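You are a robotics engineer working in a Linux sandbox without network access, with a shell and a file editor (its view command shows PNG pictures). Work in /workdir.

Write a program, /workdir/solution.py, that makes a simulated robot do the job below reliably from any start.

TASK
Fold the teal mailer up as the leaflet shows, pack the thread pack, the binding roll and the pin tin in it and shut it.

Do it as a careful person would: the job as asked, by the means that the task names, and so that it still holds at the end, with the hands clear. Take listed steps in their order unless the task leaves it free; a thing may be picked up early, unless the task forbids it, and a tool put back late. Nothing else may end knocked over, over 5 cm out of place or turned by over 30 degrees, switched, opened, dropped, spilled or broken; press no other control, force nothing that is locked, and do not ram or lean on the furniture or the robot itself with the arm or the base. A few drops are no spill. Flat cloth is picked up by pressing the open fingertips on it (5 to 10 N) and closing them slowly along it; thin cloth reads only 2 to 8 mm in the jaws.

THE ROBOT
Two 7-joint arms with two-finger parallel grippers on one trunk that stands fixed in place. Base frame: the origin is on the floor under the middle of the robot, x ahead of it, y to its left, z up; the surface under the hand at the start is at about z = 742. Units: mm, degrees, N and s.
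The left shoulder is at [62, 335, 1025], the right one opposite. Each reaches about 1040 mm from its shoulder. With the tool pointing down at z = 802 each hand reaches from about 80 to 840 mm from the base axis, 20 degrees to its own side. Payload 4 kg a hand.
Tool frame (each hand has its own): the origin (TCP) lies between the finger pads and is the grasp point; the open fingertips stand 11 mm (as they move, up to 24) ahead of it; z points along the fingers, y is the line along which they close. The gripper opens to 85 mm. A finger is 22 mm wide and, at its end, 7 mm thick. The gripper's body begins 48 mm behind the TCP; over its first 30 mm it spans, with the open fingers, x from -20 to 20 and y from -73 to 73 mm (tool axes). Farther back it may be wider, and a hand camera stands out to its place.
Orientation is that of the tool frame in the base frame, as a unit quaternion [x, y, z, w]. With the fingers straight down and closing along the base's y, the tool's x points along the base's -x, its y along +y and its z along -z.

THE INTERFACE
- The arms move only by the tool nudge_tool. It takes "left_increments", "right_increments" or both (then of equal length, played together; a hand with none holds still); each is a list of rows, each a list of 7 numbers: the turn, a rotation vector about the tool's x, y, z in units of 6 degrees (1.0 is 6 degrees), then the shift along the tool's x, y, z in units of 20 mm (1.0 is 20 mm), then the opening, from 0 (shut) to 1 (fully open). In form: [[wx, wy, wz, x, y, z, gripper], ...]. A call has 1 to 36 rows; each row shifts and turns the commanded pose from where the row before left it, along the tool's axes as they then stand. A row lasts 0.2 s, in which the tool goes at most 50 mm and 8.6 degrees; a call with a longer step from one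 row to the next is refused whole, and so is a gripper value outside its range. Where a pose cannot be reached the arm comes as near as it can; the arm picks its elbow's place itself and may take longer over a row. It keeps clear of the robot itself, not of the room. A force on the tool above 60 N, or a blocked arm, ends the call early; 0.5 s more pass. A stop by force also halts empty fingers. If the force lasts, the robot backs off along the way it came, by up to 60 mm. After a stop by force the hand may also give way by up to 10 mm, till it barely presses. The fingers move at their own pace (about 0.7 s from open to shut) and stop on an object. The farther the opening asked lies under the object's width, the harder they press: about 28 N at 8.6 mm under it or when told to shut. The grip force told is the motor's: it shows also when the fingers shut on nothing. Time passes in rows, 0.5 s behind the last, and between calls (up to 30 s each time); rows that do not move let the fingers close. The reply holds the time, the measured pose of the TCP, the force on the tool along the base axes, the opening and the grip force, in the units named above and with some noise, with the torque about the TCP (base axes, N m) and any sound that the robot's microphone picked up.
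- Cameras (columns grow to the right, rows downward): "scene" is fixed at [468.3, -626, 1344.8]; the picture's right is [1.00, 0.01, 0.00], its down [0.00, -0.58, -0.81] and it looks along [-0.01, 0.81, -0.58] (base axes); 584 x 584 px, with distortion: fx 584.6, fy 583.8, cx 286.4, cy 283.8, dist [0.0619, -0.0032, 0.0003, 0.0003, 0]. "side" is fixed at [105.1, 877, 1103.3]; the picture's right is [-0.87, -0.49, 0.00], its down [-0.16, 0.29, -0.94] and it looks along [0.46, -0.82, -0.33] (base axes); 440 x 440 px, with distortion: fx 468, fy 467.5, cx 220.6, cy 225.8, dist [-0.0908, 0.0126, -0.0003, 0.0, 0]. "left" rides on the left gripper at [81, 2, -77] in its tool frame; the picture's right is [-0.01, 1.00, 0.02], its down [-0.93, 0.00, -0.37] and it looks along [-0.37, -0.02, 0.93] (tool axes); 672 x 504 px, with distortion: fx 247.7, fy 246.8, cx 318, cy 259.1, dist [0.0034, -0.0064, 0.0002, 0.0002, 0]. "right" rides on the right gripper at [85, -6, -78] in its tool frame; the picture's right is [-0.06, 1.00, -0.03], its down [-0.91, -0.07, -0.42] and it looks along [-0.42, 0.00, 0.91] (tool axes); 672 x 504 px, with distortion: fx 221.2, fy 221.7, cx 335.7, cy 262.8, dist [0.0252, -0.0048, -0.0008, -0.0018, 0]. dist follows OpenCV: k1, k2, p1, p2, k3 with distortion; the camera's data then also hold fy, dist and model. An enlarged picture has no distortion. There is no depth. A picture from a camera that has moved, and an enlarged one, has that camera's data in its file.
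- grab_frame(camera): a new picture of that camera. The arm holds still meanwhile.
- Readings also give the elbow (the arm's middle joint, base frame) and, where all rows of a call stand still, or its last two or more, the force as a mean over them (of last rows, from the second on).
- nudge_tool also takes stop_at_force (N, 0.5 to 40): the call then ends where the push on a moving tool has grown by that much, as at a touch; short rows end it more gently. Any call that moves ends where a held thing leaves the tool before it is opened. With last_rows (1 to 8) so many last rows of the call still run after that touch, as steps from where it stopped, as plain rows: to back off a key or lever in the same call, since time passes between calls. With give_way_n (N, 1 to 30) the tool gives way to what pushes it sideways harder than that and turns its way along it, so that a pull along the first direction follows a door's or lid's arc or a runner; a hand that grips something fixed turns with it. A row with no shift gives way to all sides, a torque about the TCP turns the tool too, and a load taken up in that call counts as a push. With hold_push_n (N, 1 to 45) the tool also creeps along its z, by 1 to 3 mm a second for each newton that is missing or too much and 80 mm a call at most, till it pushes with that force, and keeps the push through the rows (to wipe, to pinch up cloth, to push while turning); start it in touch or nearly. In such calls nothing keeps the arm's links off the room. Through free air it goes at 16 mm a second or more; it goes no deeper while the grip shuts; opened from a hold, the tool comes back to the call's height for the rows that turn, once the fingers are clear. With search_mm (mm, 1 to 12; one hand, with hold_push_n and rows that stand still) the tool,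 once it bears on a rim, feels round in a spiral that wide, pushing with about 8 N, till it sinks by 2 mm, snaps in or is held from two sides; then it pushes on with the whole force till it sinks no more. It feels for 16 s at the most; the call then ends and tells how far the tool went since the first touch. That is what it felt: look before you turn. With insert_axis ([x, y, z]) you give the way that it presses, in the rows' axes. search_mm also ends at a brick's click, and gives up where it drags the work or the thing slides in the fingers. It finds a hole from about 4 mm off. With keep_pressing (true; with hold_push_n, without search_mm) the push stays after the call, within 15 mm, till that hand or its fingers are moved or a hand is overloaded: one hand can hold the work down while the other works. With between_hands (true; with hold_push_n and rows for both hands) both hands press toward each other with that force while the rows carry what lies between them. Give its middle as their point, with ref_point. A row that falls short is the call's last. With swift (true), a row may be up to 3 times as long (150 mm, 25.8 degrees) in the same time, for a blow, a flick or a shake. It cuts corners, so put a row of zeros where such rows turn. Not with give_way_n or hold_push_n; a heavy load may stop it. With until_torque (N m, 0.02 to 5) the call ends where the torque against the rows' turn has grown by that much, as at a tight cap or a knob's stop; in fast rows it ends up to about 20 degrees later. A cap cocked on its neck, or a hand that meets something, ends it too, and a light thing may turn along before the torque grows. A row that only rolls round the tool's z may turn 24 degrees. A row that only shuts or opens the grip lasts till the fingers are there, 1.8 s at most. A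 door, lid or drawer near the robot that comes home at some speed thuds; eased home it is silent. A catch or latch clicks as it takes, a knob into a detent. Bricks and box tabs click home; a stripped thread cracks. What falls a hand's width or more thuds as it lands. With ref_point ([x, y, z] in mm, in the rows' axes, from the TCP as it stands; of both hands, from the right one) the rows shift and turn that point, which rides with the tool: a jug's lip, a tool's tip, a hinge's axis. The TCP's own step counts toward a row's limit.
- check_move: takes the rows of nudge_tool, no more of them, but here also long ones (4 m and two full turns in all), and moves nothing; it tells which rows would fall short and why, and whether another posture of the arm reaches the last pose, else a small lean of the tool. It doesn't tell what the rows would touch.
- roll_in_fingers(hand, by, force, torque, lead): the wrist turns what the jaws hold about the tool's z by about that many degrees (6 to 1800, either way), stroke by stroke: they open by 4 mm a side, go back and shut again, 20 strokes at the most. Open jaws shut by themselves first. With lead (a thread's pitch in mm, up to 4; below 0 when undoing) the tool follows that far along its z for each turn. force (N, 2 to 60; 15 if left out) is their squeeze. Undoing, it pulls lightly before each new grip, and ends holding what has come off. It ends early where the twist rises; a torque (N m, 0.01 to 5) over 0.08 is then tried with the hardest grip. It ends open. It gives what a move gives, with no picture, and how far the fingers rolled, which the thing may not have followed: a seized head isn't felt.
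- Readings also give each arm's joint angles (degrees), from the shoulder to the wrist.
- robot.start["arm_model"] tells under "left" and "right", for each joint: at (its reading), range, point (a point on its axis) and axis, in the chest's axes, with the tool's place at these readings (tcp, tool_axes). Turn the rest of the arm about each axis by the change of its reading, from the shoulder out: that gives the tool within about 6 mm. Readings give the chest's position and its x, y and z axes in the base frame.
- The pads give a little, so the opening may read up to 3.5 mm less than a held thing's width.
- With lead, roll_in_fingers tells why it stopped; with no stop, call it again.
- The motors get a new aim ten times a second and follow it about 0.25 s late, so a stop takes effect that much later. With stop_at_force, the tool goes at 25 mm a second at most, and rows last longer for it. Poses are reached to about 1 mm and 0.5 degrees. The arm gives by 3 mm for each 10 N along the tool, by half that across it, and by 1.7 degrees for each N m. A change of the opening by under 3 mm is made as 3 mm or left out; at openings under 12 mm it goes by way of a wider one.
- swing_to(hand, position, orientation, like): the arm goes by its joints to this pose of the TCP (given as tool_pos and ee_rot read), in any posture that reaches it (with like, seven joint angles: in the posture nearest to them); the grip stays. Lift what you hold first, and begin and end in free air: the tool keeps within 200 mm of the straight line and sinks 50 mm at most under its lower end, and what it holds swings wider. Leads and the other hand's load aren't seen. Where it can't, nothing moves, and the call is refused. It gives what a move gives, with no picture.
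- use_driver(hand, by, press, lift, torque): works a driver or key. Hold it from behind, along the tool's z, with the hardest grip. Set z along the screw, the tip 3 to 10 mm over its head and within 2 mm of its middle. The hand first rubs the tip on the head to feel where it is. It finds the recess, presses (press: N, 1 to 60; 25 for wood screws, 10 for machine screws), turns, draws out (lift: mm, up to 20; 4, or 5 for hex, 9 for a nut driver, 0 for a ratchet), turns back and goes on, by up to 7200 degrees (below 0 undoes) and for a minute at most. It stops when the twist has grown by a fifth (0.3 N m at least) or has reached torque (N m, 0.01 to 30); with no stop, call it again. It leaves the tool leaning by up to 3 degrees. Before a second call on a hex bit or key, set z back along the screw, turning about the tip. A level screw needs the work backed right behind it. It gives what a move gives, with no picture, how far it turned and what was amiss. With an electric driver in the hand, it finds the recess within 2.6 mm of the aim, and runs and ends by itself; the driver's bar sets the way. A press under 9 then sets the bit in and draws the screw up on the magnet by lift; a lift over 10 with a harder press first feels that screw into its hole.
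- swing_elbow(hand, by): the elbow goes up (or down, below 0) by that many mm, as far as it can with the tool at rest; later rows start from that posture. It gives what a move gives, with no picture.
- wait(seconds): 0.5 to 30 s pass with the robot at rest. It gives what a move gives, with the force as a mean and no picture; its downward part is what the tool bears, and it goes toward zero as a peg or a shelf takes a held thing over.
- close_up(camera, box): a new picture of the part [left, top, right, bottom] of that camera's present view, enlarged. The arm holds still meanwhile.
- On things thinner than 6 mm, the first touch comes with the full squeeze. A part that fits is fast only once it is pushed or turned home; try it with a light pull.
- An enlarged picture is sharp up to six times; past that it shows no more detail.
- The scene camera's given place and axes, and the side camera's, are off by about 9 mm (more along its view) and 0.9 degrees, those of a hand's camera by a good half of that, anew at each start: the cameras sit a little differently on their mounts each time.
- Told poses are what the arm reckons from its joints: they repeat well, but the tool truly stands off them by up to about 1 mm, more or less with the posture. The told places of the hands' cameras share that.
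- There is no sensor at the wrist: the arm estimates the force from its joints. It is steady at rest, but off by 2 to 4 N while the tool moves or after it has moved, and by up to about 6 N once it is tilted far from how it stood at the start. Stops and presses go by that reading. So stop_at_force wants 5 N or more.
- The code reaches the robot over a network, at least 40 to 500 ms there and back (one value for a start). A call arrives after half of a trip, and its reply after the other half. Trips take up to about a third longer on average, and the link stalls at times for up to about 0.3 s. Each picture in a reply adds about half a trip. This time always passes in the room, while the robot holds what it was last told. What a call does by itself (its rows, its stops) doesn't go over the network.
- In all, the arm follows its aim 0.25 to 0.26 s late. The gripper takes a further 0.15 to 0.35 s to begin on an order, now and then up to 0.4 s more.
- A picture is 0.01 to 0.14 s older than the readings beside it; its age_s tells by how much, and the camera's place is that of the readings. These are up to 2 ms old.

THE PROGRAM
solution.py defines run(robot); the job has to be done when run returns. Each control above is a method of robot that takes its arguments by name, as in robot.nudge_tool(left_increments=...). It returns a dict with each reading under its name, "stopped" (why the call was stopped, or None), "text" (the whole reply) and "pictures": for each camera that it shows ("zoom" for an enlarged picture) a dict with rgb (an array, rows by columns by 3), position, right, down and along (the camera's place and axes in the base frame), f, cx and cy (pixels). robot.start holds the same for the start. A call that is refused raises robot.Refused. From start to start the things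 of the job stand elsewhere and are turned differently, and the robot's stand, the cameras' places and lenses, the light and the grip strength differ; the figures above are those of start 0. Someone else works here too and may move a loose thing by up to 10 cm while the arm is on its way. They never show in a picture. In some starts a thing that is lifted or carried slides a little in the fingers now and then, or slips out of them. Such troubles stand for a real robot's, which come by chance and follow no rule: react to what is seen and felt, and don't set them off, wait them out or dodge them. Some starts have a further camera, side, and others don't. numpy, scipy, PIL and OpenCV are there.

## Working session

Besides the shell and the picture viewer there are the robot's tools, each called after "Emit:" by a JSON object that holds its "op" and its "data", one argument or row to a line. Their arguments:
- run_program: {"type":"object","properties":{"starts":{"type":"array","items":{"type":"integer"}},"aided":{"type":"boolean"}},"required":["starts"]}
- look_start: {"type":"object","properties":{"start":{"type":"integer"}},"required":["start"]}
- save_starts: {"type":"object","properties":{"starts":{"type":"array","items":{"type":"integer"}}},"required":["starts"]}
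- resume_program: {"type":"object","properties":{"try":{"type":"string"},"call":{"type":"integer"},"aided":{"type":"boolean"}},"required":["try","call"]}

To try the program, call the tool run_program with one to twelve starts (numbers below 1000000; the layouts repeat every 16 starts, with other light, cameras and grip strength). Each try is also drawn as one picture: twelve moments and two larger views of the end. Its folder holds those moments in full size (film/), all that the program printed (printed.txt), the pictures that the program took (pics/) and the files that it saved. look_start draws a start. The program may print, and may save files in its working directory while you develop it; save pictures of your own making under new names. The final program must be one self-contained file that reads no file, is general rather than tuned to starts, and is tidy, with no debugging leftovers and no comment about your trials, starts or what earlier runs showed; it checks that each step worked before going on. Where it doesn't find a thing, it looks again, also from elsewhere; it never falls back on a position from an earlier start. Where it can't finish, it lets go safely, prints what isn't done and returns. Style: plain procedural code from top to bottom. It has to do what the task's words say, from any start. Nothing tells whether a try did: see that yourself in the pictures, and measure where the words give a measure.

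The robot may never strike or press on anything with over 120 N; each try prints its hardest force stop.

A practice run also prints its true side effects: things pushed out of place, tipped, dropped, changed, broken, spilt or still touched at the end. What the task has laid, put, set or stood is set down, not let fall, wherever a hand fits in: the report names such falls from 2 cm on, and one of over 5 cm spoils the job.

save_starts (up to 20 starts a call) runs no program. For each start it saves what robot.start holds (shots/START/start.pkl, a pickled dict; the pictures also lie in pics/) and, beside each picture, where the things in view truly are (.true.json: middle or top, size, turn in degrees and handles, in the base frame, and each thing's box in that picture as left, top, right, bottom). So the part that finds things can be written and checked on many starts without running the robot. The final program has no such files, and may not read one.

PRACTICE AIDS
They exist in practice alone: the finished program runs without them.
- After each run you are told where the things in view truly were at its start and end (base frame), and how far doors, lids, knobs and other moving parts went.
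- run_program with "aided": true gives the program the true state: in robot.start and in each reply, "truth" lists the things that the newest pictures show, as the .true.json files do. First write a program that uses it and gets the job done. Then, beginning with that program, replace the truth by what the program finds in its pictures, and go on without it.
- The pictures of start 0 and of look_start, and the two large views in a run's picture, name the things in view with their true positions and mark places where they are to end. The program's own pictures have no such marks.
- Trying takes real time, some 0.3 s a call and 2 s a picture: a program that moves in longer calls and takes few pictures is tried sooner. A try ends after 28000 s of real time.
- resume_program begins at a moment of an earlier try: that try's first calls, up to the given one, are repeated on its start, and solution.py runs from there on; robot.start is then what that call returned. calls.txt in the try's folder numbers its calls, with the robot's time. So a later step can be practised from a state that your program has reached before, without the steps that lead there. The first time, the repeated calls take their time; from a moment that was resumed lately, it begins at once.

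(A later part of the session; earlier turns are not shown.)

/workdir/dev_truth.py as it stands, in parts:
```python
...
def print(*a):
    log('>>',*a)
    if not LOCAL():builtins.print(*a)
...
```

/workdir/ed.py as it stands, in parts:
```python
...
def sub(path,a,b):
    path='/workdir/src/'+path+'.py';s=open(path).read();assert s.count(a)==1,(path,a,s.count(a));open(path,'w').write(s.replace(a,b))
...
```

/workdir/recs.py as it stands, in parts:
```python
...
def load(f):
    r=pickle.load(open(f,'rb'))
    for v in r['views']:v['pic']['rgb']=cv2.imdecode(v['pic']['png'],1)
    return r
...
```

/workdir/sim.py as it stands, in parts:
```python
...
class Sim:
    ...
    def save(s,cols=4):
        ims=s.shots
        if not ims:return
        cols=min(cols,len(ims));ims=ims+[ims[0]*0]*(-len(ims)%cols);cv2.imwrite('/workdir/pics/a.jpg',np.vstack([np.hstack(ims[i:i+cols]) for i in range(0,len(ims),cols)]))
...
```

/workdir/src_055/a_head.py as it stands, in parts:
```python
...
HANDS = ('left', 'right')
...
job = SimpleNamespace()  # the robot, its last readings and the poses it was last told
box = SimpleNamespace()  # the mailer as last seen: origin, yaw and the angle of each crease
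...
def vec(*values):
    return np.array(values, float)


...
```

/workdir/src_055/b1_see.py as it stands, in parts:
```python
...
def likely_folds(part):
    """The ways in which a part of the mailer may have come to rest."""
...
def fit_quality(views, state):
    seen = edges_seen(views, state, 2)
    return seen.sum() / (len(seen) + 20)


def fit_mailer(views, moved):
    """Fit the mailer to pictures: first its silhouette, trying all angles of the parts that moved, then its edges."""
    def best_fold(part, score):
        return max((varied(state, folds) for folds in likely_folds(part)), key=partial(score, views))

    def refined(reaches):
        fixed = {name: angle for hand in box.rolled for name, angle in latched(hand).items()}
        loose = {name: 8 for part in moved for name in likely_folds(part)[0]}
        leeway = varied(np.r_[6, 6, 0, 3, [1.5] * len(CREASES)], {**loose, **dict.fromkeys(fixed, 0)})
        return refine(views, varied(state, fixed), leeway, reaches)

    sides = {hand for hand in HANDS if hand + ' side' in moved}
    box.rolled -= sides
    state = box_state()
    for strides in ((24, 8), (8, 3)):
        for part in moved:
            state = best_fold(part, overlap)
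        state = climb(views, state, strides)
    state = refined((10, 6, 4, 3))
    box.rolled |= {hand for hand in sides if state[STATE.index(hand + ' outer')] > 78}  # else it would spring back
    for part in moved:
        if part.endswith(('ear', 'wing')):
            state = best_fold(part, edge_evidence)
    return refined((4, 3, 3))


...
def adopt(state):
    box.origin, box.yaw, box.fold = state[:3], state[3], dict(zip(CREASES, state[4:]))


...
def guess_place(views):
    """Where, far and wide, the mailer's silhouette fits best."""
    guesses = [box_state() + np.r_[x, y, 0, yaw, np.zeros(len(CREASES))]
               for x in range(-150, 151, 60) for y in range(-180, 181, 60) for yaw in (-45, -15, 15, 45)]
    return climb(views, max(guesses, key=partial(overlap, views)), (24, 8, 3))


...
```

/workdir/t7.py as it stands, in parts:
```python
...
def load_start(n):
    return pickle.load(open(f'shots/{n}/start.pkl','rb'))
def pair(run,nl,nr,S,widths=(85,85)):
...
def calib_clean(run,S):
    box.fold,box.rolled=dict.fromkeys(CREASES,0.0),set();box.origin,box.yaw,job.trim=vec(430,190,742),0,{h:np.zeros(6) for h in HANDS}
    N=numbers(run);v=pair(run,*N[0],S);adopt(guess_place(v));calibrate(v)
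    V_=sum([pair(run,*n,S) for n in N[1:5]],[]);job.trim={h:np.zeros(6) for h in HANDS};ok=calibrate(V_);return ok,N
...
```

View /workdir/pics/a.jpg

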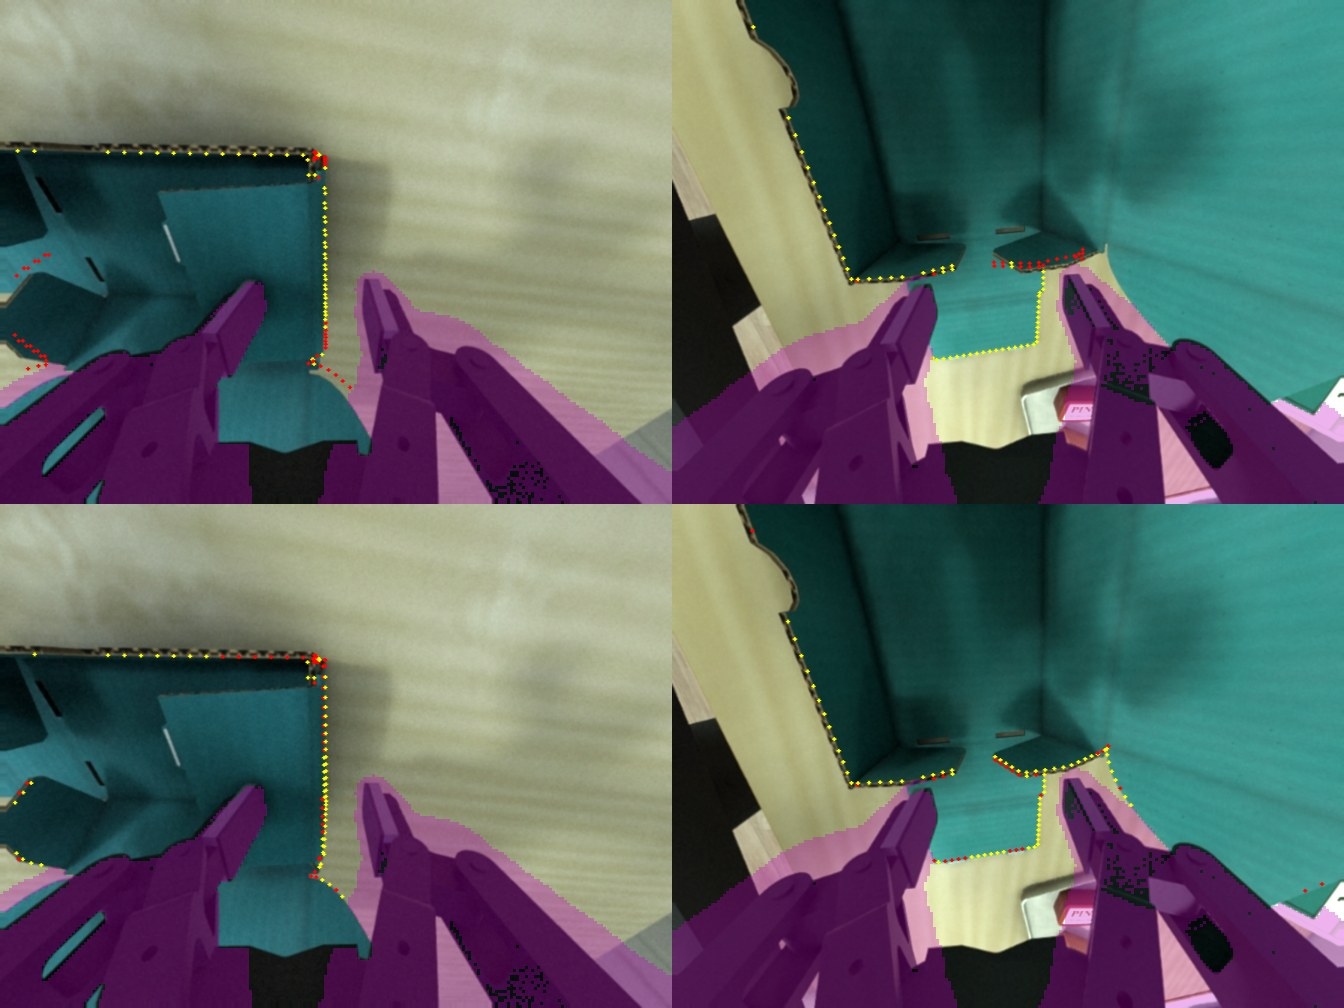

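```bash
cd /workdir; cat t2.py; nproc; cat ed.py; cat src/d_pack.py src/b2_things.py src/e_lid.py
```

```text
from vt import *
from multiprocessing import Pool
SH=['x','y','z','yaw']+[(k[0].upper() if k in('front','back') else k if ' ' not in k else ''.join(w[0] for w in k.split())) for k in CREASES]
LONG={'front':'front wall','back':'back wall','lid':'lid','tuck':'tuck flap'}
for _h in HANDS:LONG.update({_h+' front ear':_h+' front ear',_h+' back ear':_h+' back ear',_h+' outer':_h+' outer wall',_h+' top':_h+' wall top',_h+' inner':_h+' inner wall',_h+' wing':_h+' lid wing'})
def one(run):
    calib(run);out=[];S={}
    for n,f in enumerate(files(run),1):
        r=load(f)
        if r['fn']!='locate' or n<3:continue
        t=st(r['state']);args=[a for a in r['args'] if a in CREASES or a.endswith('side')]
        if r['stage'].startswith('fold_side') and list(r['args'])==['front','back']:
            h=r['stage'].split()[1];box.fold.update({h+' outer':90,h+' top':40,h+' inner':45})
        elif run<'045':
            for k,d in zip(CREASES,(t-st(r['prior']))[4:]):
                k=k.split()[0]+' side' if k.endswith(('outer','top','inner')) else k
                if abs(d)>10 and k not in args:args.append(k)
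        t0=time.time();V_=views_of(r);p=now();s=fit_mailer(V_,args);S[n]=(p,s,t,args);adopt(s);e=s-t;e[2]=0
        q=fit_quality(V_,s) if 'fit_quality' in globals() else 0
        for i,k in enumerate(CREASES):
            if r['age'].get('teal mailer '+LONG[k],9)>.6:e[4+i]=0
        for h in HANDS:
            i=STATE.index(h+' top');e[i+1]=e[i]+e[i+1] if e[i] and e[i+1] else 0;e[i]=0
        tol=np.array([3,3,9,1.2]+[2.5 if k in('front','back','lid') else 5.5 if not k.endswith('inner') else 30 for k in CREASES])
        tilt=r['T']['teal mailer'].get('tilt',0)
        out.append((run[:3]+'_'+run[9:],n,r['stage'],e,abs(e)>tol,t,time.time()-t0,tilt,q))
        if (abs(e)>3*tol).any():adopt(np.r_[t[:2],s[2],t[3:]])
    pickle.dump((dict(job.trim),S),open(f'/tmp/{run}.pk','wb'))
    return out
if __name__=='__main__':
    R=[r for r in RUNS if re.search(sys.argv[1],r)];O=sum(Pool(2).map(one,R,1),[])
    for run,n,stage,e,bad,t,dt,tilt,q in O:
        if bad.any():print(run,n,stage.replace('fold_','')[:14],*[f'{SH[i]}{"" if i<4 else round(t[i])}{e[i]:+.1f}' for i in np.flatnonzero(bad)],f'tilt{tilt}'*(tilt>1),f'q{q:.2f}')
    print(len(O),'bad',sum(o[4].any() for o in O),'time',np.mean([o[6] for o in O]).round(2),'rms',dict(zip(SH,np.sqrt(np.mean([np.minimum(o[3]**2,100) for o in O],0)).round(1).tolist())))
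    print('lowq',[(o[0],o[1],round(float(o[8]),2)) for o in sorted(O,key=lambda o:o[8])[:8] if o[8]])
    import collections;A=collections.defaultdict(list)
    for o in O:A[o[2].split(' ')[0].replace('fold_','')].append(o[3][[0,1,3]])
    print({k:(np.mean(v,0).round(1).tolist()) for k,v in A.items()})
    for st_,ks in (('fold_ears left',['lfe','lbe']),('fold_ears right',['rfe','rbe']),('fold_wing right',['rw']),('fold_wing left',['lw']),('fold_tuck',['tuck','lid'])):
        print(st_,{k:np.percentile([o[3][SH.index(k)] for o in O if o[2]==st_ and o[5][SH.index(k)]>20 and o[3][SH.index(k)]] or [0],[0,20,50,80,100]).round(1).tolist() for k in ks})
    print('q',np.percentile([o[8] for o in O if o[7]<3],[0,1,5,50]))
2
import re
def sub(path,a,b):
    path='/workdir/src/'+path+'.py';s=open(path).read();assert s.count(a)==1,(path,a,s.count(a));open(path,'w').write(s.replace(a,b))
def subfn(path,name,new):
    path='/workdir/src/'+path+'.py';s=open(path).read();m=re.search(r'^def '+name+r'\(.*?(?=^def |^# ---|^[A-Z_]+ = |\Z)',s,re.S|re.M);assert m,name
    open(path,'w').write(s[:m.start()]+(new.strip('\n')+'\n\n\n' if new else '')+s[m.end():])
# ---------------------------------------------------------------- packing

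def beside_box(spin, width, height=95):
    """The waypoint by which the right hand passes the open lid."""
    return tips_at((-15, -245, height), attitude('right', 0, 0, spin), width)


def can_reach_inside():
    return np.linalg.norm(to_base((110 + WRIST) * Z) - SHOULDER['right']) < REACH


def views_from(waypoints):
    views = []
    for waypoint in waypoints:
        travel(right=[waypoint])
        views.append(take_view('right'))
    return views


def search_table(names):
    """Look over the table, from one place after another, till all these things are seen."""
    missing = set(names)
    for x, y in ((470, -170), (400, -300), (580, -150), (400, -40)):
        views = views_from([(vec(x, y, box.origin[2] + 250), attitude('right', 0, 0, 160), 85)])
        missing -= {name for name in missing if find_thing(name, views, near=vec(520, -100), radius=330)}
        if not missing:
            return
    raise Trouble('not to be seen: ' + ', '.join(sorted(missing)))


def look_into_box(attempt):
    """Note which things lie in the box, and where. Each attempt looks from other places."""
    views = views_from([tips_at((0, v - 7 * attempt, 115), attitude('right', -6, 0, 180), 85) for v in (30, -30)])
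    travel(right=[beside_box(180, 85, 130)])
    job.packed = {name for name in THINGS
                  if any(find_thing(name, some, near=box.origin, radius=150) for some in (views, views[:1], views[1:]))
                  and (np.abs(to_box(job.things[name].middle)[:2]) < (65, 105)).all()}


def grasp(name, width, above=0):
    """The waypoint with a thing between the pads across its width, and the hand's spin there."""
    thing = job.things[name]
    away = bearing(thing.middle - SHOULDER['right'])
    facing = away + (100 if thing.radius > thing.size[1] else 15 + (thing.yaw - away - 15) % 180)
    point = to_box(thing.middle) + thing.size[2] / 2 * Z
    point[2] -= np.clip(point[2] - 14, 9, 14)
    upright = about(Z, facing - box.yaw) * attitude('right', THINGS[name].lean, 0, 0)
    if name in job.packed:  # the hand has to clear the lid and the nearer side wall
        upright = about(V, -np.clip(point[0] / 2, 0, 20)) * about(U, np.clip(point[1] / 5, -10, 10)) * upright
    turns = [about(about(Z, away - box.yaw).apply(V), -lean) * upright for lean in range(0, 25, 3)]
    turn = easiest('right', turns, lambda t: [tips_at(point + 60 * Z, t)])
    return tips_at(point + above * Z, turn, width), facing - box.yaw, point[2]


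def holds_thing():
    return job.readings['right_finger_force'] > 5 and job.readings['right_width'] > 12


def measure_closely(name):
    hover = grasp(name, 85, 75)[0]
    aside = hover[0] + hover[1].apply((-35, 0, -25)), hover[1], 85
    if not find_thing(name, views_from([aside, hover]), near=job.things[name].middle, radius=160):
        raise Trouble(f'the {name} is no longer where it was')


def pick_up(name, attempt):
    """Measure a thing from close by, look once more that it is still there, and take it."""
    for _ in range(TRIES):
        if name not in job.packed:
            measure_closely(name)
        width = job.things[name].size[1]
        opening = min(85, width + (9, 13, 6, 20, 28)[attempt] + 4 * max(0, job.things[name].misfit - 1))
        travel(right=[grasp(name, opening, above)[0] for above in (75, 35)])
        if name in job.packed or still_there(name, take_view('right')):
            break
    if feel_toward('right', grasp(name, opening)[0], 9) > 5:
        raise Trouble(f'a finger met something beside the {name}')
    for squeeze in (5, 8.5, 12):
        move(right=[grasp(name, width - squeeze)[0]] * 3)
        if job.readings['right_finger_force'] > 12:
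            job.carrying = True
            return
    raise Trouble(f'the {name} is not in the jaws')


def berth(name):
    """Where a thing goes: the pack along the left wall, the tin along the right wall, the roll between them."""
    side = THINGS[name].side
    if side:
        return vec(4, side * (74 - job.things[name].size[1] / 2))
    edges = [to_box(job.things[other].middle)[1] - THINGS[other].side * job.things[other].size[1] / 2
             for other in THINGS if other != name]
    return vec(-8, np.mean(edges))


def is_packed(name):
    if name not in job.packed:
        return False
    thing = job.things[name]
    corners = to_box(thing_corners(thing))
    return (abs(to_box(thing.middle)[1] - berth(name)[1]) < job.leeway and corners[:, 2].max() < 56
            and corners[:, 0].min() > -45 - job.leeway)


def pack(name, attempt):
    """Carry a thing from where it lies to its place in the box and set it down."""
    job.leeway = 6 + 8 * attempt
    if not can_reach_inside():
        slide_mailer(attempt)
        find_mailer([])
    if attempt:
        travel(right=[beside_box(180, 85, 130)])
        look_into_box(attempt)
        if is_packed(name):
            return
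    if name not in job.packed:
        search_table([name])
    pick_up(name, attempt)
    side, width = THINGS[name].side, job.told['right'][2]
    _, first_spin, height = grasp(name, width)
    spin = 180 if side else 90
    turn = attitude('right', -THINGS[name].lean, 10 * side, spin)  # tilted so that the knuckles clear the wall
    height += abs(side) * job.things[name].size[1] / 2 * sin(10) - 1.5
    way = [shifted(job.told['right'], 20 * Z), grasp(name, width, 70)[0]]
    if name not in job.packed:
        way += [beside_box((first_spin + spin) / 2, width), beside_box(spin, width)]
    way += [tips_at((*berth(name), height + 75), turn, width)]
    travel(right=way)
    job.carrying = holds_thing()
    if job.carrying:
        if feel_toward('right', tips_at((*berth(name), height), turn, width), 8) > 10 + job.leeway and holds_thing():
            travel(right=way[::-1])
            raise Trouble(f'the {name} does not go down into the box')
        set_jaws('right', job.readings['right_width'] + 7)
        job.carrying = False
        tcp, turn, width = job.told['right']
        move(right=[(tcp - turn.apply(up * Z), turn, width) for up in (15, 80)])
    look_into_box(attempt)


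# ---------------------------------------------------------------- finding the things

def patches(name, view):
    """The outlines of the patches of a thing's colour in a view, for several ideas of its hue and how vivid it is."""
    hue, vividness, brightness = cv2.split(cv2.cvtColor(view.rgb, cv2.COLOR_RGB2HSV))
    hue = (hue + 180) % 360 - 180
    low, high = THINGS[name].hues
    for least, cast in product((0.2, 0.3, 0.38, 0.46, 0.54, 0.62), (0, -13, 11)):
        mask = (hue > low + cast - 8) & (hue < high + cast + 4) & (vividness > least) & (vividness * brightness > 10)
        _, labels, stats, _ = cv2.connectedComponentsWithStats(np.uint8(mask))
        for label in np.flatnonzero(stats[1:, cv2.CC_STAT_AREA] > 80) + 1:
            patch = labels == label
            outline = cv2.convexHull(cv2.findNonZero(np.uint8(patch)))[:, 0]
            shade = np.median(hue[patch])
            if np.percentile(vividness[cv2.fillConvexPoly(np.uint8(patch), outline, 1) > 0], 25) < 0.3:
                shade = max(shade, 0)  # the tin gleams pink at times, but its white label tells it from the roll
            if low < shade < high and np.percentile(vividness[patch], 80) > least + 0.09:
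                yield outline


def overhangs(thing, view, outline):
    """How far a patch sticks out beyond a thing's silhouette, all round."""
    spokes = np.array(arc(0, 0, 1, 0, 350, 36)).T
    pixels = (outline @ spokes).max(axis=0) + 0.3 - (project(view, thing_corners(thing)) @ spokes).max(axis=0)
    return pixels * ((thing.middle - view.eye) @ view.axes[2]) / view.focal[0]


def fit_thing(name, sightings, spot):
    """Fit a thing, on whichever face it lies, to its outlines in some views."""
    def shaped(numbers):
        x, y, yaw, scale, taller, lift = numbers
        measures = size * (1 + vec(scale, scale, taller) / 100)
        middle = vec(spot[0] + x, spot[1] + y, box.origin[2] + 3.5 + lift + measures[2] / 2)
        return SimpleNamespace(middle=middle, yaw=yaw, size=measures, radius=radius)

    def misses(numbers):
        thing = shaped(numbers)
        return np.concatenate([overhangs(thing, *sighting) for sighting in sightings] + [numbers[3:] * (0.3, 0.3, 1)])

    usual, fits = THINGS[name], []
    for size, radius, doubt in ((usual.size, usual.radius, 0), (usual.size[[0, 2, 1]], 1, 0.8)):
        first = min((vec(0, 0, yaw, 0, 0, 0) for yaw in range(10, 180, 20)), key=lambda numbers: misses(numbers).std())
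        limits = vec(60, 60, 360, 13, 20, 60)
        result = least_squares(misses, first, bounds=(-limits, limits), loss='soft_l1', ftol=1e-3)
        fits.append(shaped(result.x))
        fits[-1].misfit = np.sqrt(2 * result.cost / len(result.fun)) + doubt
    return min(fits, key=lambda thing: thing.misfit)


def find_thing(name, views, near, radius):
    """Find and measure a thing that lies within `radius` of a place. Tells whether it is there."""
    sightings, fits = [], []
    for view in views:
        options = []
        for outline in patches(name, view):
            sights = rays(view, outline)
            ground = view.eye + sights * (box.origin[2] + 18 - view.eye[2]) / np.minimum(sights[:, 2:], -0.01)
            spot, span = cv2.minEnclosingCircle(np.float32(ground[:, :2]))
            if np.linalg.norm(spot - near[:2]) < radius and 0.35 < span / THINGS[name].size[0] < 1.1:
                options.append((fit_thing(name, [(view, outline)], spot), outline))
        if options:
            thing, outline = min(options, key=lambda option: option[0].misfit)
            sightings.append((view, outline))
            fits.append(thing)
    if len(sightings) < len(views):
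        return False
    thing = fit_thing(name, sightings, fits[0].middle)
    if thing.misfit < 3.5:
        job.things[name] = thing
    return thing.misfit < 3.5


def still_there(name, view):
    return any(-8 < np.median(misses) and misses.max() < 2.5 + 2 * job.things[name].misfit
               for misses in (overhangs(job.things[name], view, outline) for outline in patches(name, view)))


# ---------------------------------------------------------------- wings, tuck flap and lid

def on_lid(lid, along, v, lift=0):
    """The point of the lid that lies `along` from its hinge and `lift` off its outer face."""
    hinge = vec(59 + 59 * cos(box.fold['back']), v, HALF + 59 * sin(box.fold['back']))
    return hinge + along * vec(-sin(lid), 0, cos(lid)) + lift * vec(cos(lid), 0, sin(lid))


def on_tuck(lid, tuck, depth, v, lift=0):
    """The point of the tuck flap that lies `depth` from its crease and `lift` off its outer face."""
    return on_lid(lid, 114.5, v) + about(-V, lid + tuck).apply((lift, 0, depth))


def tuck_grip(hand, lid, tuck, width=0, off=0):
    """The waypoint with a corner of the tuck flap between the pads, or drawn back from it by `off`."""
    rise, depth = (55, 22) if hand == 'left' else (14, 38)
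    along, outward = vec(-sin(lid + tuck), 0, cos(lid + tuck)), SIDE[hand] * V
    back = cos(rise) * outward + sin(rise) * along
    return tips_at(on_tuck(lid, tuck, depth, SIDE[hand] * 55) + off * back, pointing(-back, along), width)


def lid_angles():
    """How far the lid leans forward from upright, and how far the tuck flap is folded."""
    return box.fold['lid'] + box.fold['back'] - 90, box.fold['tuck']


def grip_tuck(hand):
    lid, tuck = lid_angles()
    travel(**{hand: [tuck_grip(hand, lid, tuck, 50, 110), tuck_grip(hand, lid, tuck, 50, 60)]})
    pinch_board(hand, tuck_grip(hand, lid, tuck), 50, 'tuck flap')


def release_tuck(hand):
    set_jaws(hand, 34)
    tcp, turn, width = job.told[hand]
    clear = tcp - turn.apply(55 * Z), turn, width
    move(**{hand: [clear, shifted(clear, (0, SIDE[hand] * 15, 20))]})


def fold_wing(hand, attempt):
    """Sweep a wing round with one finger and pinch it against the lid, while the other hand holds the tuck flap."""
    def jaw(out, forward, width=32, along=60):
        lid = lid_angles()[0]
        return tips_at(on_lid(lid, along, SIDE[hand] * (94 + out), -forward),
                       about(-V, lid) * attitude(hand, 0, 50, 90), width, pad=-U)

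    grip_tuck(OTHER[hand])
    check_place('lid', 'tuck')
    job.pinch -= np.clip(0.6 * (90 - box.fold[hand + ' wing']), 1, 4) if box.fold[hand + ' wing'] > 70 else 0
    travel(**{hand: [jaw(85, -25, along=100), jaw(85, -25)]})
    sweep = (36, -25), (36, -10), (35, 3), (28, 15), (16, 23), (0, 27), (-20, 27), (-32, 27)
    move(**{hand: [jaw(out, forward) for out, forward in sweep]})
    move(**{hand: [jaw(-36, 20, 24)] + [jaw(-36, job.pinch - HALF, job.pinch)] * 3})
    set_jaws(hand, 32)
    move(**{hand: [jaw(-30, 27), jaw(30, 27), jaw(70, 27, along=80)]})
    release_tuck(OTHER[hand])


def backing(z, off=0):
    """The open left fingers against the outside of the back wall."""
    return tips_at((67.5 + HALF + off, 10, z), about(U, -20) * attitude('left', 30, 0, 0), 85)


def way_behind():
    return [tips_at((130, 190, 150), attitude('left', 15, 25, 45), 85), backing(120, 50), backing(36, 12)]


def back_the_box():
    travel(left=way_behind())
    move(left=[backing(36)])
    job.holder = 'left'
    check_place()


def fold_tuck(attempt):
    """Roll the tuck flap over, leaving it enough spring to hold the lid shut, and bend the lid partly down."""
    back_the_box()
    set_elbow('right', ELBOW_HEIGHT['right'] + 90)  # it sinks as the flap is rolled
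    grip_tuck('right')
    poses = [(0, tuck) for tuck in np.linspace(box.fold['tuck'], 98 + 3 * attempt, 11)]
    poses += [(5, 85), (15, 72), (25, 62), (35, 52), (45, 45), (55, 38), (45, 42), (35, 46), (25, 50)]
    move(right=[tuck_grip('right', *pose) for pose in poses])
    release_tuck('right')
    move(left=way_behind()[::-1])


def spanning(front, lid, out):
    """The waypoint with the lowest corner of the front finger at a point, and the rear finger on the lid."""
    span = on_lid(lid, 64, front[1], HALF + 0.5) - front
    turn = about(V, min(26, -bearing(span[::2]))) * attitude('right', 0, out, 90)
    return tips_at(front + turn.apply(11 * U), turn, min(85, np.linalg.norm(span)), pad=-U)


def shut_lid(attempt):
    """Steer the tuck flap in behind the front wall with one finger while the other finger brings the lid down."""
    if box.fold['lid'] > 38:
        fold_tuck(attempt)
        find_mailer(['lid', 'tuck'])
    back_the_box()
    lid, tuck = lid_angles()
    # The lid sinks as far as the push on the flap takes it anyway, so that the fingertip does not slip.
    poses = [(min(56, lid + 1.8 * (a - tuck)), a, 42) for a in tuck + np.linspace(0, 1, 10) ** 1.5 * (113 - tuck)]
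    poses += [(62, 116, 40), (68, 112, 38)]
    out = easiest('right', range(30, 55, 4), lambda o: [spanning(on_tuck(lid, tuck, 42, -20, 25), lid, o)])
    path = [spanning(on_tuck(*pose, -20, HALF), pose[0], out) for pose in poses]
    travel(right=[shifted(path[0], (0, -150, 40)), shifted(path[0], (5, 0, 25))])
    move(step=12, right=path)
    move(step=6, right=[spanning(vec(-63, -20, 65), a, out) for a in (70, 73, 77, 81, 85, 88)])
    lift_off('right', 110)
    move(left=way_behind()[::-1])


def press_lid(attempt):
    """Press on the lid's front edge till it bears on the walls."""
    if press_on('right', (-42, 0), attitude('right', 0, 16, 90), 7) < 65:
        job.pressed.add('lid')
```

```bash
cd /workdir && (time python3 t2.py '^04[57]|^03[56]') > /tmp/base.txt 2>&1; cut -c1-260 /tmp/base.txt | tail -45
```

```text
035_38 7 start_front_wa F0+2.7  q0.88
035_38 22 side right x-11.0 y-12.6 yaw+7.5 F145-44.5 ri65-47.8 tilt71 q0.27
035_38 23 side right x-43.5 y-6.9 F74+47.9 ro51+25.4 tilt75 q0.57
035_38 24 side right x-31.4 y-11.1 F74+25.3 ro51-20.1 ri64-70.9 tilt65 q0.56
035_38 25 side right x-25.9 y-8.3 F115-26.5 lfe78+7.3 ro51+11.0 ri64-93.3 tilt58 q0.51
035_53 28 side right x-39.5 y-5.9 F75+17.6 lfe83+7.5 ro52+16.2 ri70-98.1 tilt72 q0.45
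035_53 29 side right x-43.9 y-14.5 F76+51.5 ro52+13.1 ri69-103.0 tilt77 q0.47
035_53 30 side right x-38.9 y-24.4 F76+35.2 ro52+16.0 ri69+43.4 tilt77 q0.44
035_53 31 side right x-75.0 y+49.0 yaw-40.6 F59-13.6 B62+24.6 tilt62 q0.14
036_109 22 side right F87+2.6  q0.89
036_109 48 tuck x+3.1  q0.81
036_127 19 ears right lid0-2.6  q0.90
036_67 27 side right rfe88-5.8  q0.90
036_74 7 start_front_wa F0+2.9  q0.87
036_74 9 start_front_wa F0+2.8  q0.86
036_74 11 start_front_wa F0+2.7  q0.86
036_74 13 start_front_wa F0+2.8  q0.87
045_106 7 start_front_wa F0+3.2  q0.87
045_106 24 side left lbe98-15.3  q0.86
045_112 22 side left lbe98-14.4  q0.88
045_97 26 side left lbe98-14.6  q0.70
047_130 20 side left lbe98-14.8  q0.91
047_131 22 side left lbe98-14.7  q0.88
047_131 51 tuck y+3.1  q0.84
047_133 22 side left lbe98-14.2  q0.87
047_133 23 side left F87+2.6  q0.93
047_139 20 side left lbe98-14.3  q0.89
047_140 17 ears right x+3.9 F90-3.1 B64+5.3 lid-1-4.3  q0.89
047_140 20 side left lbe99-15.1  q0.88
047_140 21 side left F87+2.6  q0.92
047_142 13 slide_mailer F82-5.7 lfe-5+5.6  q0.77
047_142 20 side left lbe98-14.6  q0.87
599 bad 33 time 0.56 rms {'x': 1.5, 'y': 1.3, 'z': 0.0, 'yaw': 0.6, 'F': 1.4, 'B': 0.8, 'lid': 0.5, 'tuck': 0.4, 'lfe': 1.1, 'lbe': 1.4, 'lo': 0.8, 'lt': 0.0, 'li': 1.2, 'lw': 1.0, 'rfe': 1.1, 'rbe': 0.6, 'ro': 1.1, 'rt': 0.0, 'ri': 1.8, 'rw': 0.8}
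lowq [('035_53', 31, 0.14), ('035_38', 22, 0.27), ('035_53', 30, 0.44), ('035_53', 28, 0.45), ('035_53', 29, 0.47), ('035_38', 25, 0.51), ('035_38', 24, 0.56), ('035_38', 23, 0.57)]
{'': [0.0, 0.1, 0.1], 'start_front_wall': [0.0, 0.2, 0.0], 'front_wall': [0.1, 0.3, -0.0], 'raise_back_wall': [0.4, -0.0, -0.0], 'back_wall': [0.3, 0.1, -0.0], 'slide_mailer': [0.4, -0.1, 0.1], 'ears': [0.5, 0.1, -0.0], 'side': [-2.7, -0.0, -0.4], 'pack': [1.2
fold_ears left {'lfe': [-0.9, 1.0, 1.4, 1.9, 2.2], 'lbe': [-1.4, -0.2, 0.2, 0.4, 0.8]}
fold_ears right {'rfe': [1.6, 1.9, 2.2, 2.5, 3.4], 'rbe': [0.5, 1.3, 1.6, 2.0, 2.3]}
fold_wing right {'rw': [-1.9, -1.2, -0.6, 0.1, 1.1]}
fold_wing left {'lw': [-1.7, -1.1, -0.7, -0.3, 0.6]}
fold_tuck {'tuck': [0.0, 0.0, 0.0, 0.0, 0.0], 'lid': [0.0, 0.0, 0.0, 0.0, 0.0]}
q [0.6 0.7 0.8 0.9]

real	3m23.529s
user	5m8.120s
sys	1m11.796s
```

```bash
cd /workdir && python3 - <<'EOF'
from ed import *
sub('b1_see',"for folds in likely_folds(part)), key=partial(score, views))","for folds in [{}, *likely_folds(part)]), key=partial(score, views))")
sub('b1_see',"""        if part.endswith(('ear', 'wing')):
            state = best_fold""","""        if not part.endswith('side'):
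            state = best_fold""")
EOF
(time python3 t2.py '^04[57]|^03[56]') > /tmp/new.txt 2>&1; diff /tmp/base.txt /tmp/new.txt | grep -v tilt | cut -c1-330
```

```text
1c1
< 035_27 24 side right rfe81+10.3  q0.86
---
> 035_27 24 side right rfe81+10.5  q0.86
3c3
---
6,7c6,7
---
10c10,11
---
> 036_109 19 ears right x+3.0  q0.81
12,14c13,15
< 036_109 48 tuck x+3.1  q0.81
< 036_127 19 ears right lid0-2.6  q0.90
< 036_67 27 side right rfe88-5.8  q0.90
---
> 036_109 48 tuck x+3.1  q0.82
> 036_127 19 ears right lid0-2.5  q0.90
> 036_67 27 side right rfe88-5.9  q0.90
20,23c21,24
< 045_106 24 side left lbe98-15.3  q0.86
< 045_112 22 side left lbe98-14.4  q0.88
< 045_97 26 side left lbe98-14.6  q0.70
< 047_130 20 side left lbe98-14.8  q0.91
---
> 045_106 24 side left lbe98-15.4  q0.86
> 045_112 22 side left lbe98-14.4  q0.87
> 045_97 26 side left lbe98-14.5  q0.70
> 047_130 20 side left lbe98-14.9  q0.91
26c27
< 047_133 22 side left lbe98-14.2  q0.87
---
> 047_133 22 side left lbe98-14.5  q0.87
29,32c30,32
< 047_140 17 ears right x+3.9 F90-3.1 B64+5.3 lid-1-4.3  q0.89
< 047_140 20 side left lbe99-15.1  q0.88
< 047_140 21 side left F87+2.6  q0.92
< 047_142 13 slide_mailer F82-5.7 lfe-5+5.6  q0.77
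---
> 047_140 17 ears right B64+3.6 lid-1-2.6  q0.86
> 047_140 20 side left lbe99-15.0  q0.88
> 047_140 21 side left F87+2.6  q0.91
34,40c34,40
< 599 bad 33 time 0.56 rms {'x': 1.5, 'y': 1.3, 'z': 0.0, 'yaw': 0.6, 'F': 1.4, 'B': 0.8, 'lid': 0.5, 'tuck': 0.4, 'lfe': 1.1, 'lbe': 1.4, 'lo': 0.8, 'lt': 0.0, 'li': 1.2, 'lw': 1.0, 'rfe': 1.1, 'rbe': 0.6, 'ro': 1.1, 'rt': 0.0, 'ri': 1.8, 'rw': 0.8}
< lowq [('035_53', 31, 0.14), ('035_38', 22, 0.27), ('035_53', 30, 0.44), ('035_53', 28, 0.45), ('035_53', 29, 0.47), ('035_38', 25, 0.51), ('035_38', 24, 0.56), ('035_38', 23, 0.57)]
< {'': [0.0, 0.1, 0.1], 'start_front_wall': [0.0, 0.2, 0.0], 'front_wall': [0.1, 0.3, -0.0], 'raise_back_wall': [0.4, -0.0, -0.0], 'back_wall': [0.3, 0.1, -0.0], 'slide_mailer': [0.4, -0.1, 0.1], 'ears': [0.5, 0.1, -0.0], 'side': [-2.7, -0.0, -0.4], 'pack': [1.2, 0.9, -0.1], 'wing': [1.3, 0.8, -0.1], 'tuck': [1.0, 1.1, -0.2], 's
< fold_ears left {'lfe': [-0.9, 1.0, 1.4, 1.9, 2.2], 'lbe': [-1.4, -0.2, 0.2, 0.4, 0.8]}
< fold_ears right {'rfe': [1.6, 1.9, 2.2, 2.5, 3.4], 'rbe': [0.5, 1.3, 1.6, 2.0, 2.3]}
< fold_wing right {'rw': [-1.9, -1.2, -0.6, 0.1, 1.1]}
< fold_wing left {'lw': [-1.7, -1.1, -0.7, -0.3, 0.6]}
---
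> 599 bad 33 time 0.84 rms {'x': 1.5, 'y': 1.3, 'z': 0.0, 'yaw': 0.6, 'F': 1.4, 'B': 0.8, 'lid': 0.5, 'tuck': 0.4, 'lfe': 1.1, 'lbe': 1.4, 'lo': 0.8, 'lt': 0.0, 'li': 1.2, 'lw': 1.0, 'rfe': 1.1, 'rbe': 0.7, 'ro': 1.1, 'rt': 0.0, 'ri': 1.7, 'rw': 0.8}
> lowq [('035_53', 31, 0.14), ('035_38', 22, 0.27), ('035_53', 30, 0.44), ('035_53', 28, 0.46), ('035_53', 29, 0.47), ('035_38', 25, 0.53), ('035_38', 24, 0.56), ('035_38', 23, 0.57)]
> {'': [0.0, 0.1, 0.1], 'start_front_wall': [0.0, 0.2, 0.0], 'front_wall': [0.1, 0.3, -0.0], 'raise_back_wall': [0.4, -0.0, -0.0], 'back_wall': [0.3, 0.1, -0.0], 'slide_mailer': [0.5, -0.1, 0.1], 'ears': [0.5, 0.1, -0.0], 'side': [-2.7, -0.0, -0.4], 'pack': [1.2, 0.9, -0.1], 'wing': [1.3, 0.8, -0.1], 'tuck': [1.0, 1.1, -0.2], 's
> fold_ears left {'lfe': [-0.8, 0.9, 1.5, 1.9, 2.1], 'lbe': [-1.4, -0.1, 0.2, 0.4, 0.7]}
> fold_ears right {'rfe': [1.6, 1.9, 2.2, 2.5, 3.4], 'rbe': [0.6, 1.3, 1.6, 2.0, 2.3]}
> fold_wing right {'rw': [-2.0, -1.1, -0.6, 0.2, 1.0]}
> fold_wing left {'lw': [-1.8, -1.3, -0.8, -0.3, 0.6]}
44,46c44,46
< real	3m23.529s
< user	5m8.120s
< sys	1m11.796s
---
> real	4m50.360s
> user	7m47.615s
> sys	1m11.671s
```

```bash
cd /workdir && cat > t8.py <<'EOF'
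from t7 import *
G=globals();new=fit_mailer
old_src=open('src_055/b1_see.py').read();exec(re.search(r'^def fit_mailer.*?(?=^def box_state)',old_src,re.S|re.M).group(0));old=fit_mailer
for n in (1024,1027):
    run=f'055_start{n}';S=load_start(n);ok,N=calib_clean(run,S);z=box.origin[2];print(n,{h:job.trim[h].round(3).tolist() for h in HANDS})
    for i,(a,b) in enumerate(N):
        pl=json.load(open(f'runs/{run}/pics/{a:03d}_left.json'));pr=json.load(open(f'runs/{run}/pics/{b:03d}_right.json'))
        if abs(pl['position'][2]-z-157)<25 and abs(pl['right'][1])>.9 and pl['along'][2]<-.8 and i>10 and np.linalg.norm(vec(*pl['position'])-pr['position'])<200:
            adopt(vec(420,240,z,11,75,66,0,0,85,85,0,0,0,9,85,85,0,0,0,1));box.rolled=set()
            v=pair(run,*N[i-2],S);adopt(guess_place(v));s=new(v,['front','back','left side','right back ear','right front ear']);adopt(s);print(N[i-2],s[[0,1,3,4,5,8,9,10,11,12,14,15]],round(fit_quality(v,s),2))
            box.fold.update({'front':90,'left outer':90,'left top':40,'left inner':45});v=pair(run,a,b,S,(54,66))
            for f in (old,new):s=f(v,['front','back']);print('   ',a,s[[0,1,3,4,5]],round(fit_quality(v,s),2))
EOF
python3 t8.py; cat runs/055_start1027/printed.txt; ls runs/055_start1027/pics | grep png | tr '\n' ' ' | sed 's/.png//g;s/_right/r/g;s/_left/l/g'
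```

```text
1024 {'left': [4.064, 6.701, 3.97, -0.135, -0.157, 0.113], 'right': [3.378, 2.126, 2.444, 0.075, 0.457, 0.003]}
(190, 191) [399.9 281.1  10.9  73.6  61.9  88.   87.3   0.3   0.3  -0.7  90.6  89.5] 0.94
    210 [399.2 278.4  10.8  82.3  80.7] 0.69
    210 [399.5 278.7  10.8  82.   61.5] 0.86
(233, 234) [398.3 286.5  12.2  73.8  56.7  88.2  87.9  52.1  10.1  68.4  74.8  76.8] 0.94
    247 [400.7 285.1  12.1  79.2  82.7] 0.62
    247 [400.6 285.4  12.1  79.2  61.4] 0.83
(271, 272) [396.2 258.6  10.5  74.   61.5  88.2  89.2  52.3   2.   78.7  80.7  69.6] 0.92
    286 [396.6 254.8  10.6  75.   91.7] 0.54
    286 [397.  254.7  10.5  74.5  62.1] 0.72
(304, 305) [389.8 257.    6.4  73.4  62.1  88.5  88.3  52.1   8.6  72.4  75.2  69.8] 0.93
    318 [390.2 255.1   6.5  74.8  82.2] 0.57
    318 [390.7 255.    6.4  74.3  62.6] 0.73
(341, 342) [387.2 236.3   8.2  73.8  62.2  88.5  89.7  52.6   2.9  79.2  71.2  69.2] 0.93
    354 [390.  231.4   8.8  74.8  87.9] 0.56
    354 [390.6 231.3   8.7  74.2  62.4] 0.75
1027 {'left': [-0.558, 1.274, 6.088, 0.663, -0.304, -0.206], 'right': [-2.382, -0.766, -2.584, 0.114, -0.01, 0.163]}
(210, 211) [431.5 220.2  11.2  75.6  60.3  87.5  86.9   0.    0.4   0.1  87.6  91.9] 0.93
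    229 [433.5 217.2  11.2  79.6  63.6] 0.86
    229 [433.5 217.2  11.2  79.6  63.6] 0.86
Trying again: the inner wall does not close up
Trying again: the thread pack is no longer where it was
The mailer is folded, packed and shut.
000l 000r 000_scene 000_side 008l 009r 012l 013r 015l 016r 019l 020r 022l 023r 026r 031l 032r 048l 049r 056l 057r 071l 072r 084l 085r 095l 096r 106l 107r 112l 113r 138l 139r 145l 146r 156l 157r 162l 163r 172l 173r 177l 178r 191l 192r 196l 197r 210l 211r 217l 218r 229l 230r 248l 249r 260l 261r 265l 266r 289l 290r 294l 295r 312l 313r 325l 326r 329r 331r 333r 335r 344r 346r 350l 351r 356r 358r 360r 373l 374r 379r 382r 387r 389r 391r 394r 403r 406r 411l 412r 415r 418r 420r 422r 431r 433r 439l 440r 444l 445r 457l 458r 462l 463r 473l 474r 478l 479r 493l 494r 498l 499r 511l 512r 516l 517r 526l 527r 539l 540r 
```

```bash
cd /workdir && python3 -c "
from PIL import Image
d='runs/055_start1027/pics/'
n=['260_left','261_right','289_left','290_right','358_right','360_right']
W=Image.new('RGB',(1344,1512))
for i,x in enumerate(n): W.paste(Image.open(d+x+'.png'),(i%2*672,i//2*504))
W.save('pics/a.jpg',quality=88)"; awk '{printf "%s:%s:%s  ", $1,$2,substr($4,1,7)} NR%10==0{print ""}' runs/055_start1027/calls.txt | sed -n 21,27p
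```

```text
201:371.9:nudge_t  202:373.4:nudge_t  203:375.4:nudge_t  204:377.8:nudge_t  205:380.2:nudge_t  206:381.4:nudge_t  207:382.7:nudge_t  208:385.7:nudge_t  209:386.6:nudge_t  210:386.7:grab_fr  
211:387.3:grab_fr  212:388.7:nudge_t  213:392.4:nudge_t  214:393.4:nudge_t  215:394.2:nudge_t  216:395.1:nudge_t  217:395.9:nudge_t  218:397.4:nudge_t  219:400.4:nudge_t  220:401.3:nudge_t  
221:401.4:grab_fr  222:401.8:grab_fr  223:403.1:nudge_t  224:405.3:nudge_t  225:408.1:nudge_t  226:408.2:grab_fr  227:408.7:grab_fr  228:412.8:nudge_t  229:414.2:nudge_t  230:415.3:nudge_t  
231:416.9:nudge_t  232:420.8:nudge_t  233:422.2:nudge_t  234:423.3:nudge_t  235:425.4:nudge_t  236:426.6:nudge_t  237:427.9:nudge_t  238:428.9:nudge_t  239:430.5:nudge_t  240:432.2:nudge_t  
241:433.4:nudge_t  242:434.9:nudge_t  243:438.4:swing_t  244:442.5:swing_t  245:444.3:nudge_t  246:445.5:swing_e  247:447.6:swing_e  248:447.8:grab_fr  249:448.3:grab_fr  250:449.7:nudge_t  
251:451.8:nudge_t  252:455.1:nudge_t  253:455.2:grab_fr  254:455.6:grab_fr  255:459.7:nudge_t  256:462.7:nudge_t  257:464.1:nudge_t  258:465.7:nudge_t  259:468.5:nudge_t  260:470.2:nudge_t  
261:471.9:nudge_t  262:473.3:nudge_t  263:475.5:nudge_t  264:477.8:nudge_t  265:480.5:nudge_t  266:481.8:nudge_t  267:483.2:nudge_t  268:487.6:nudge_t  269:488.4:nudge_t  270:488.6:grab_fr  
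```

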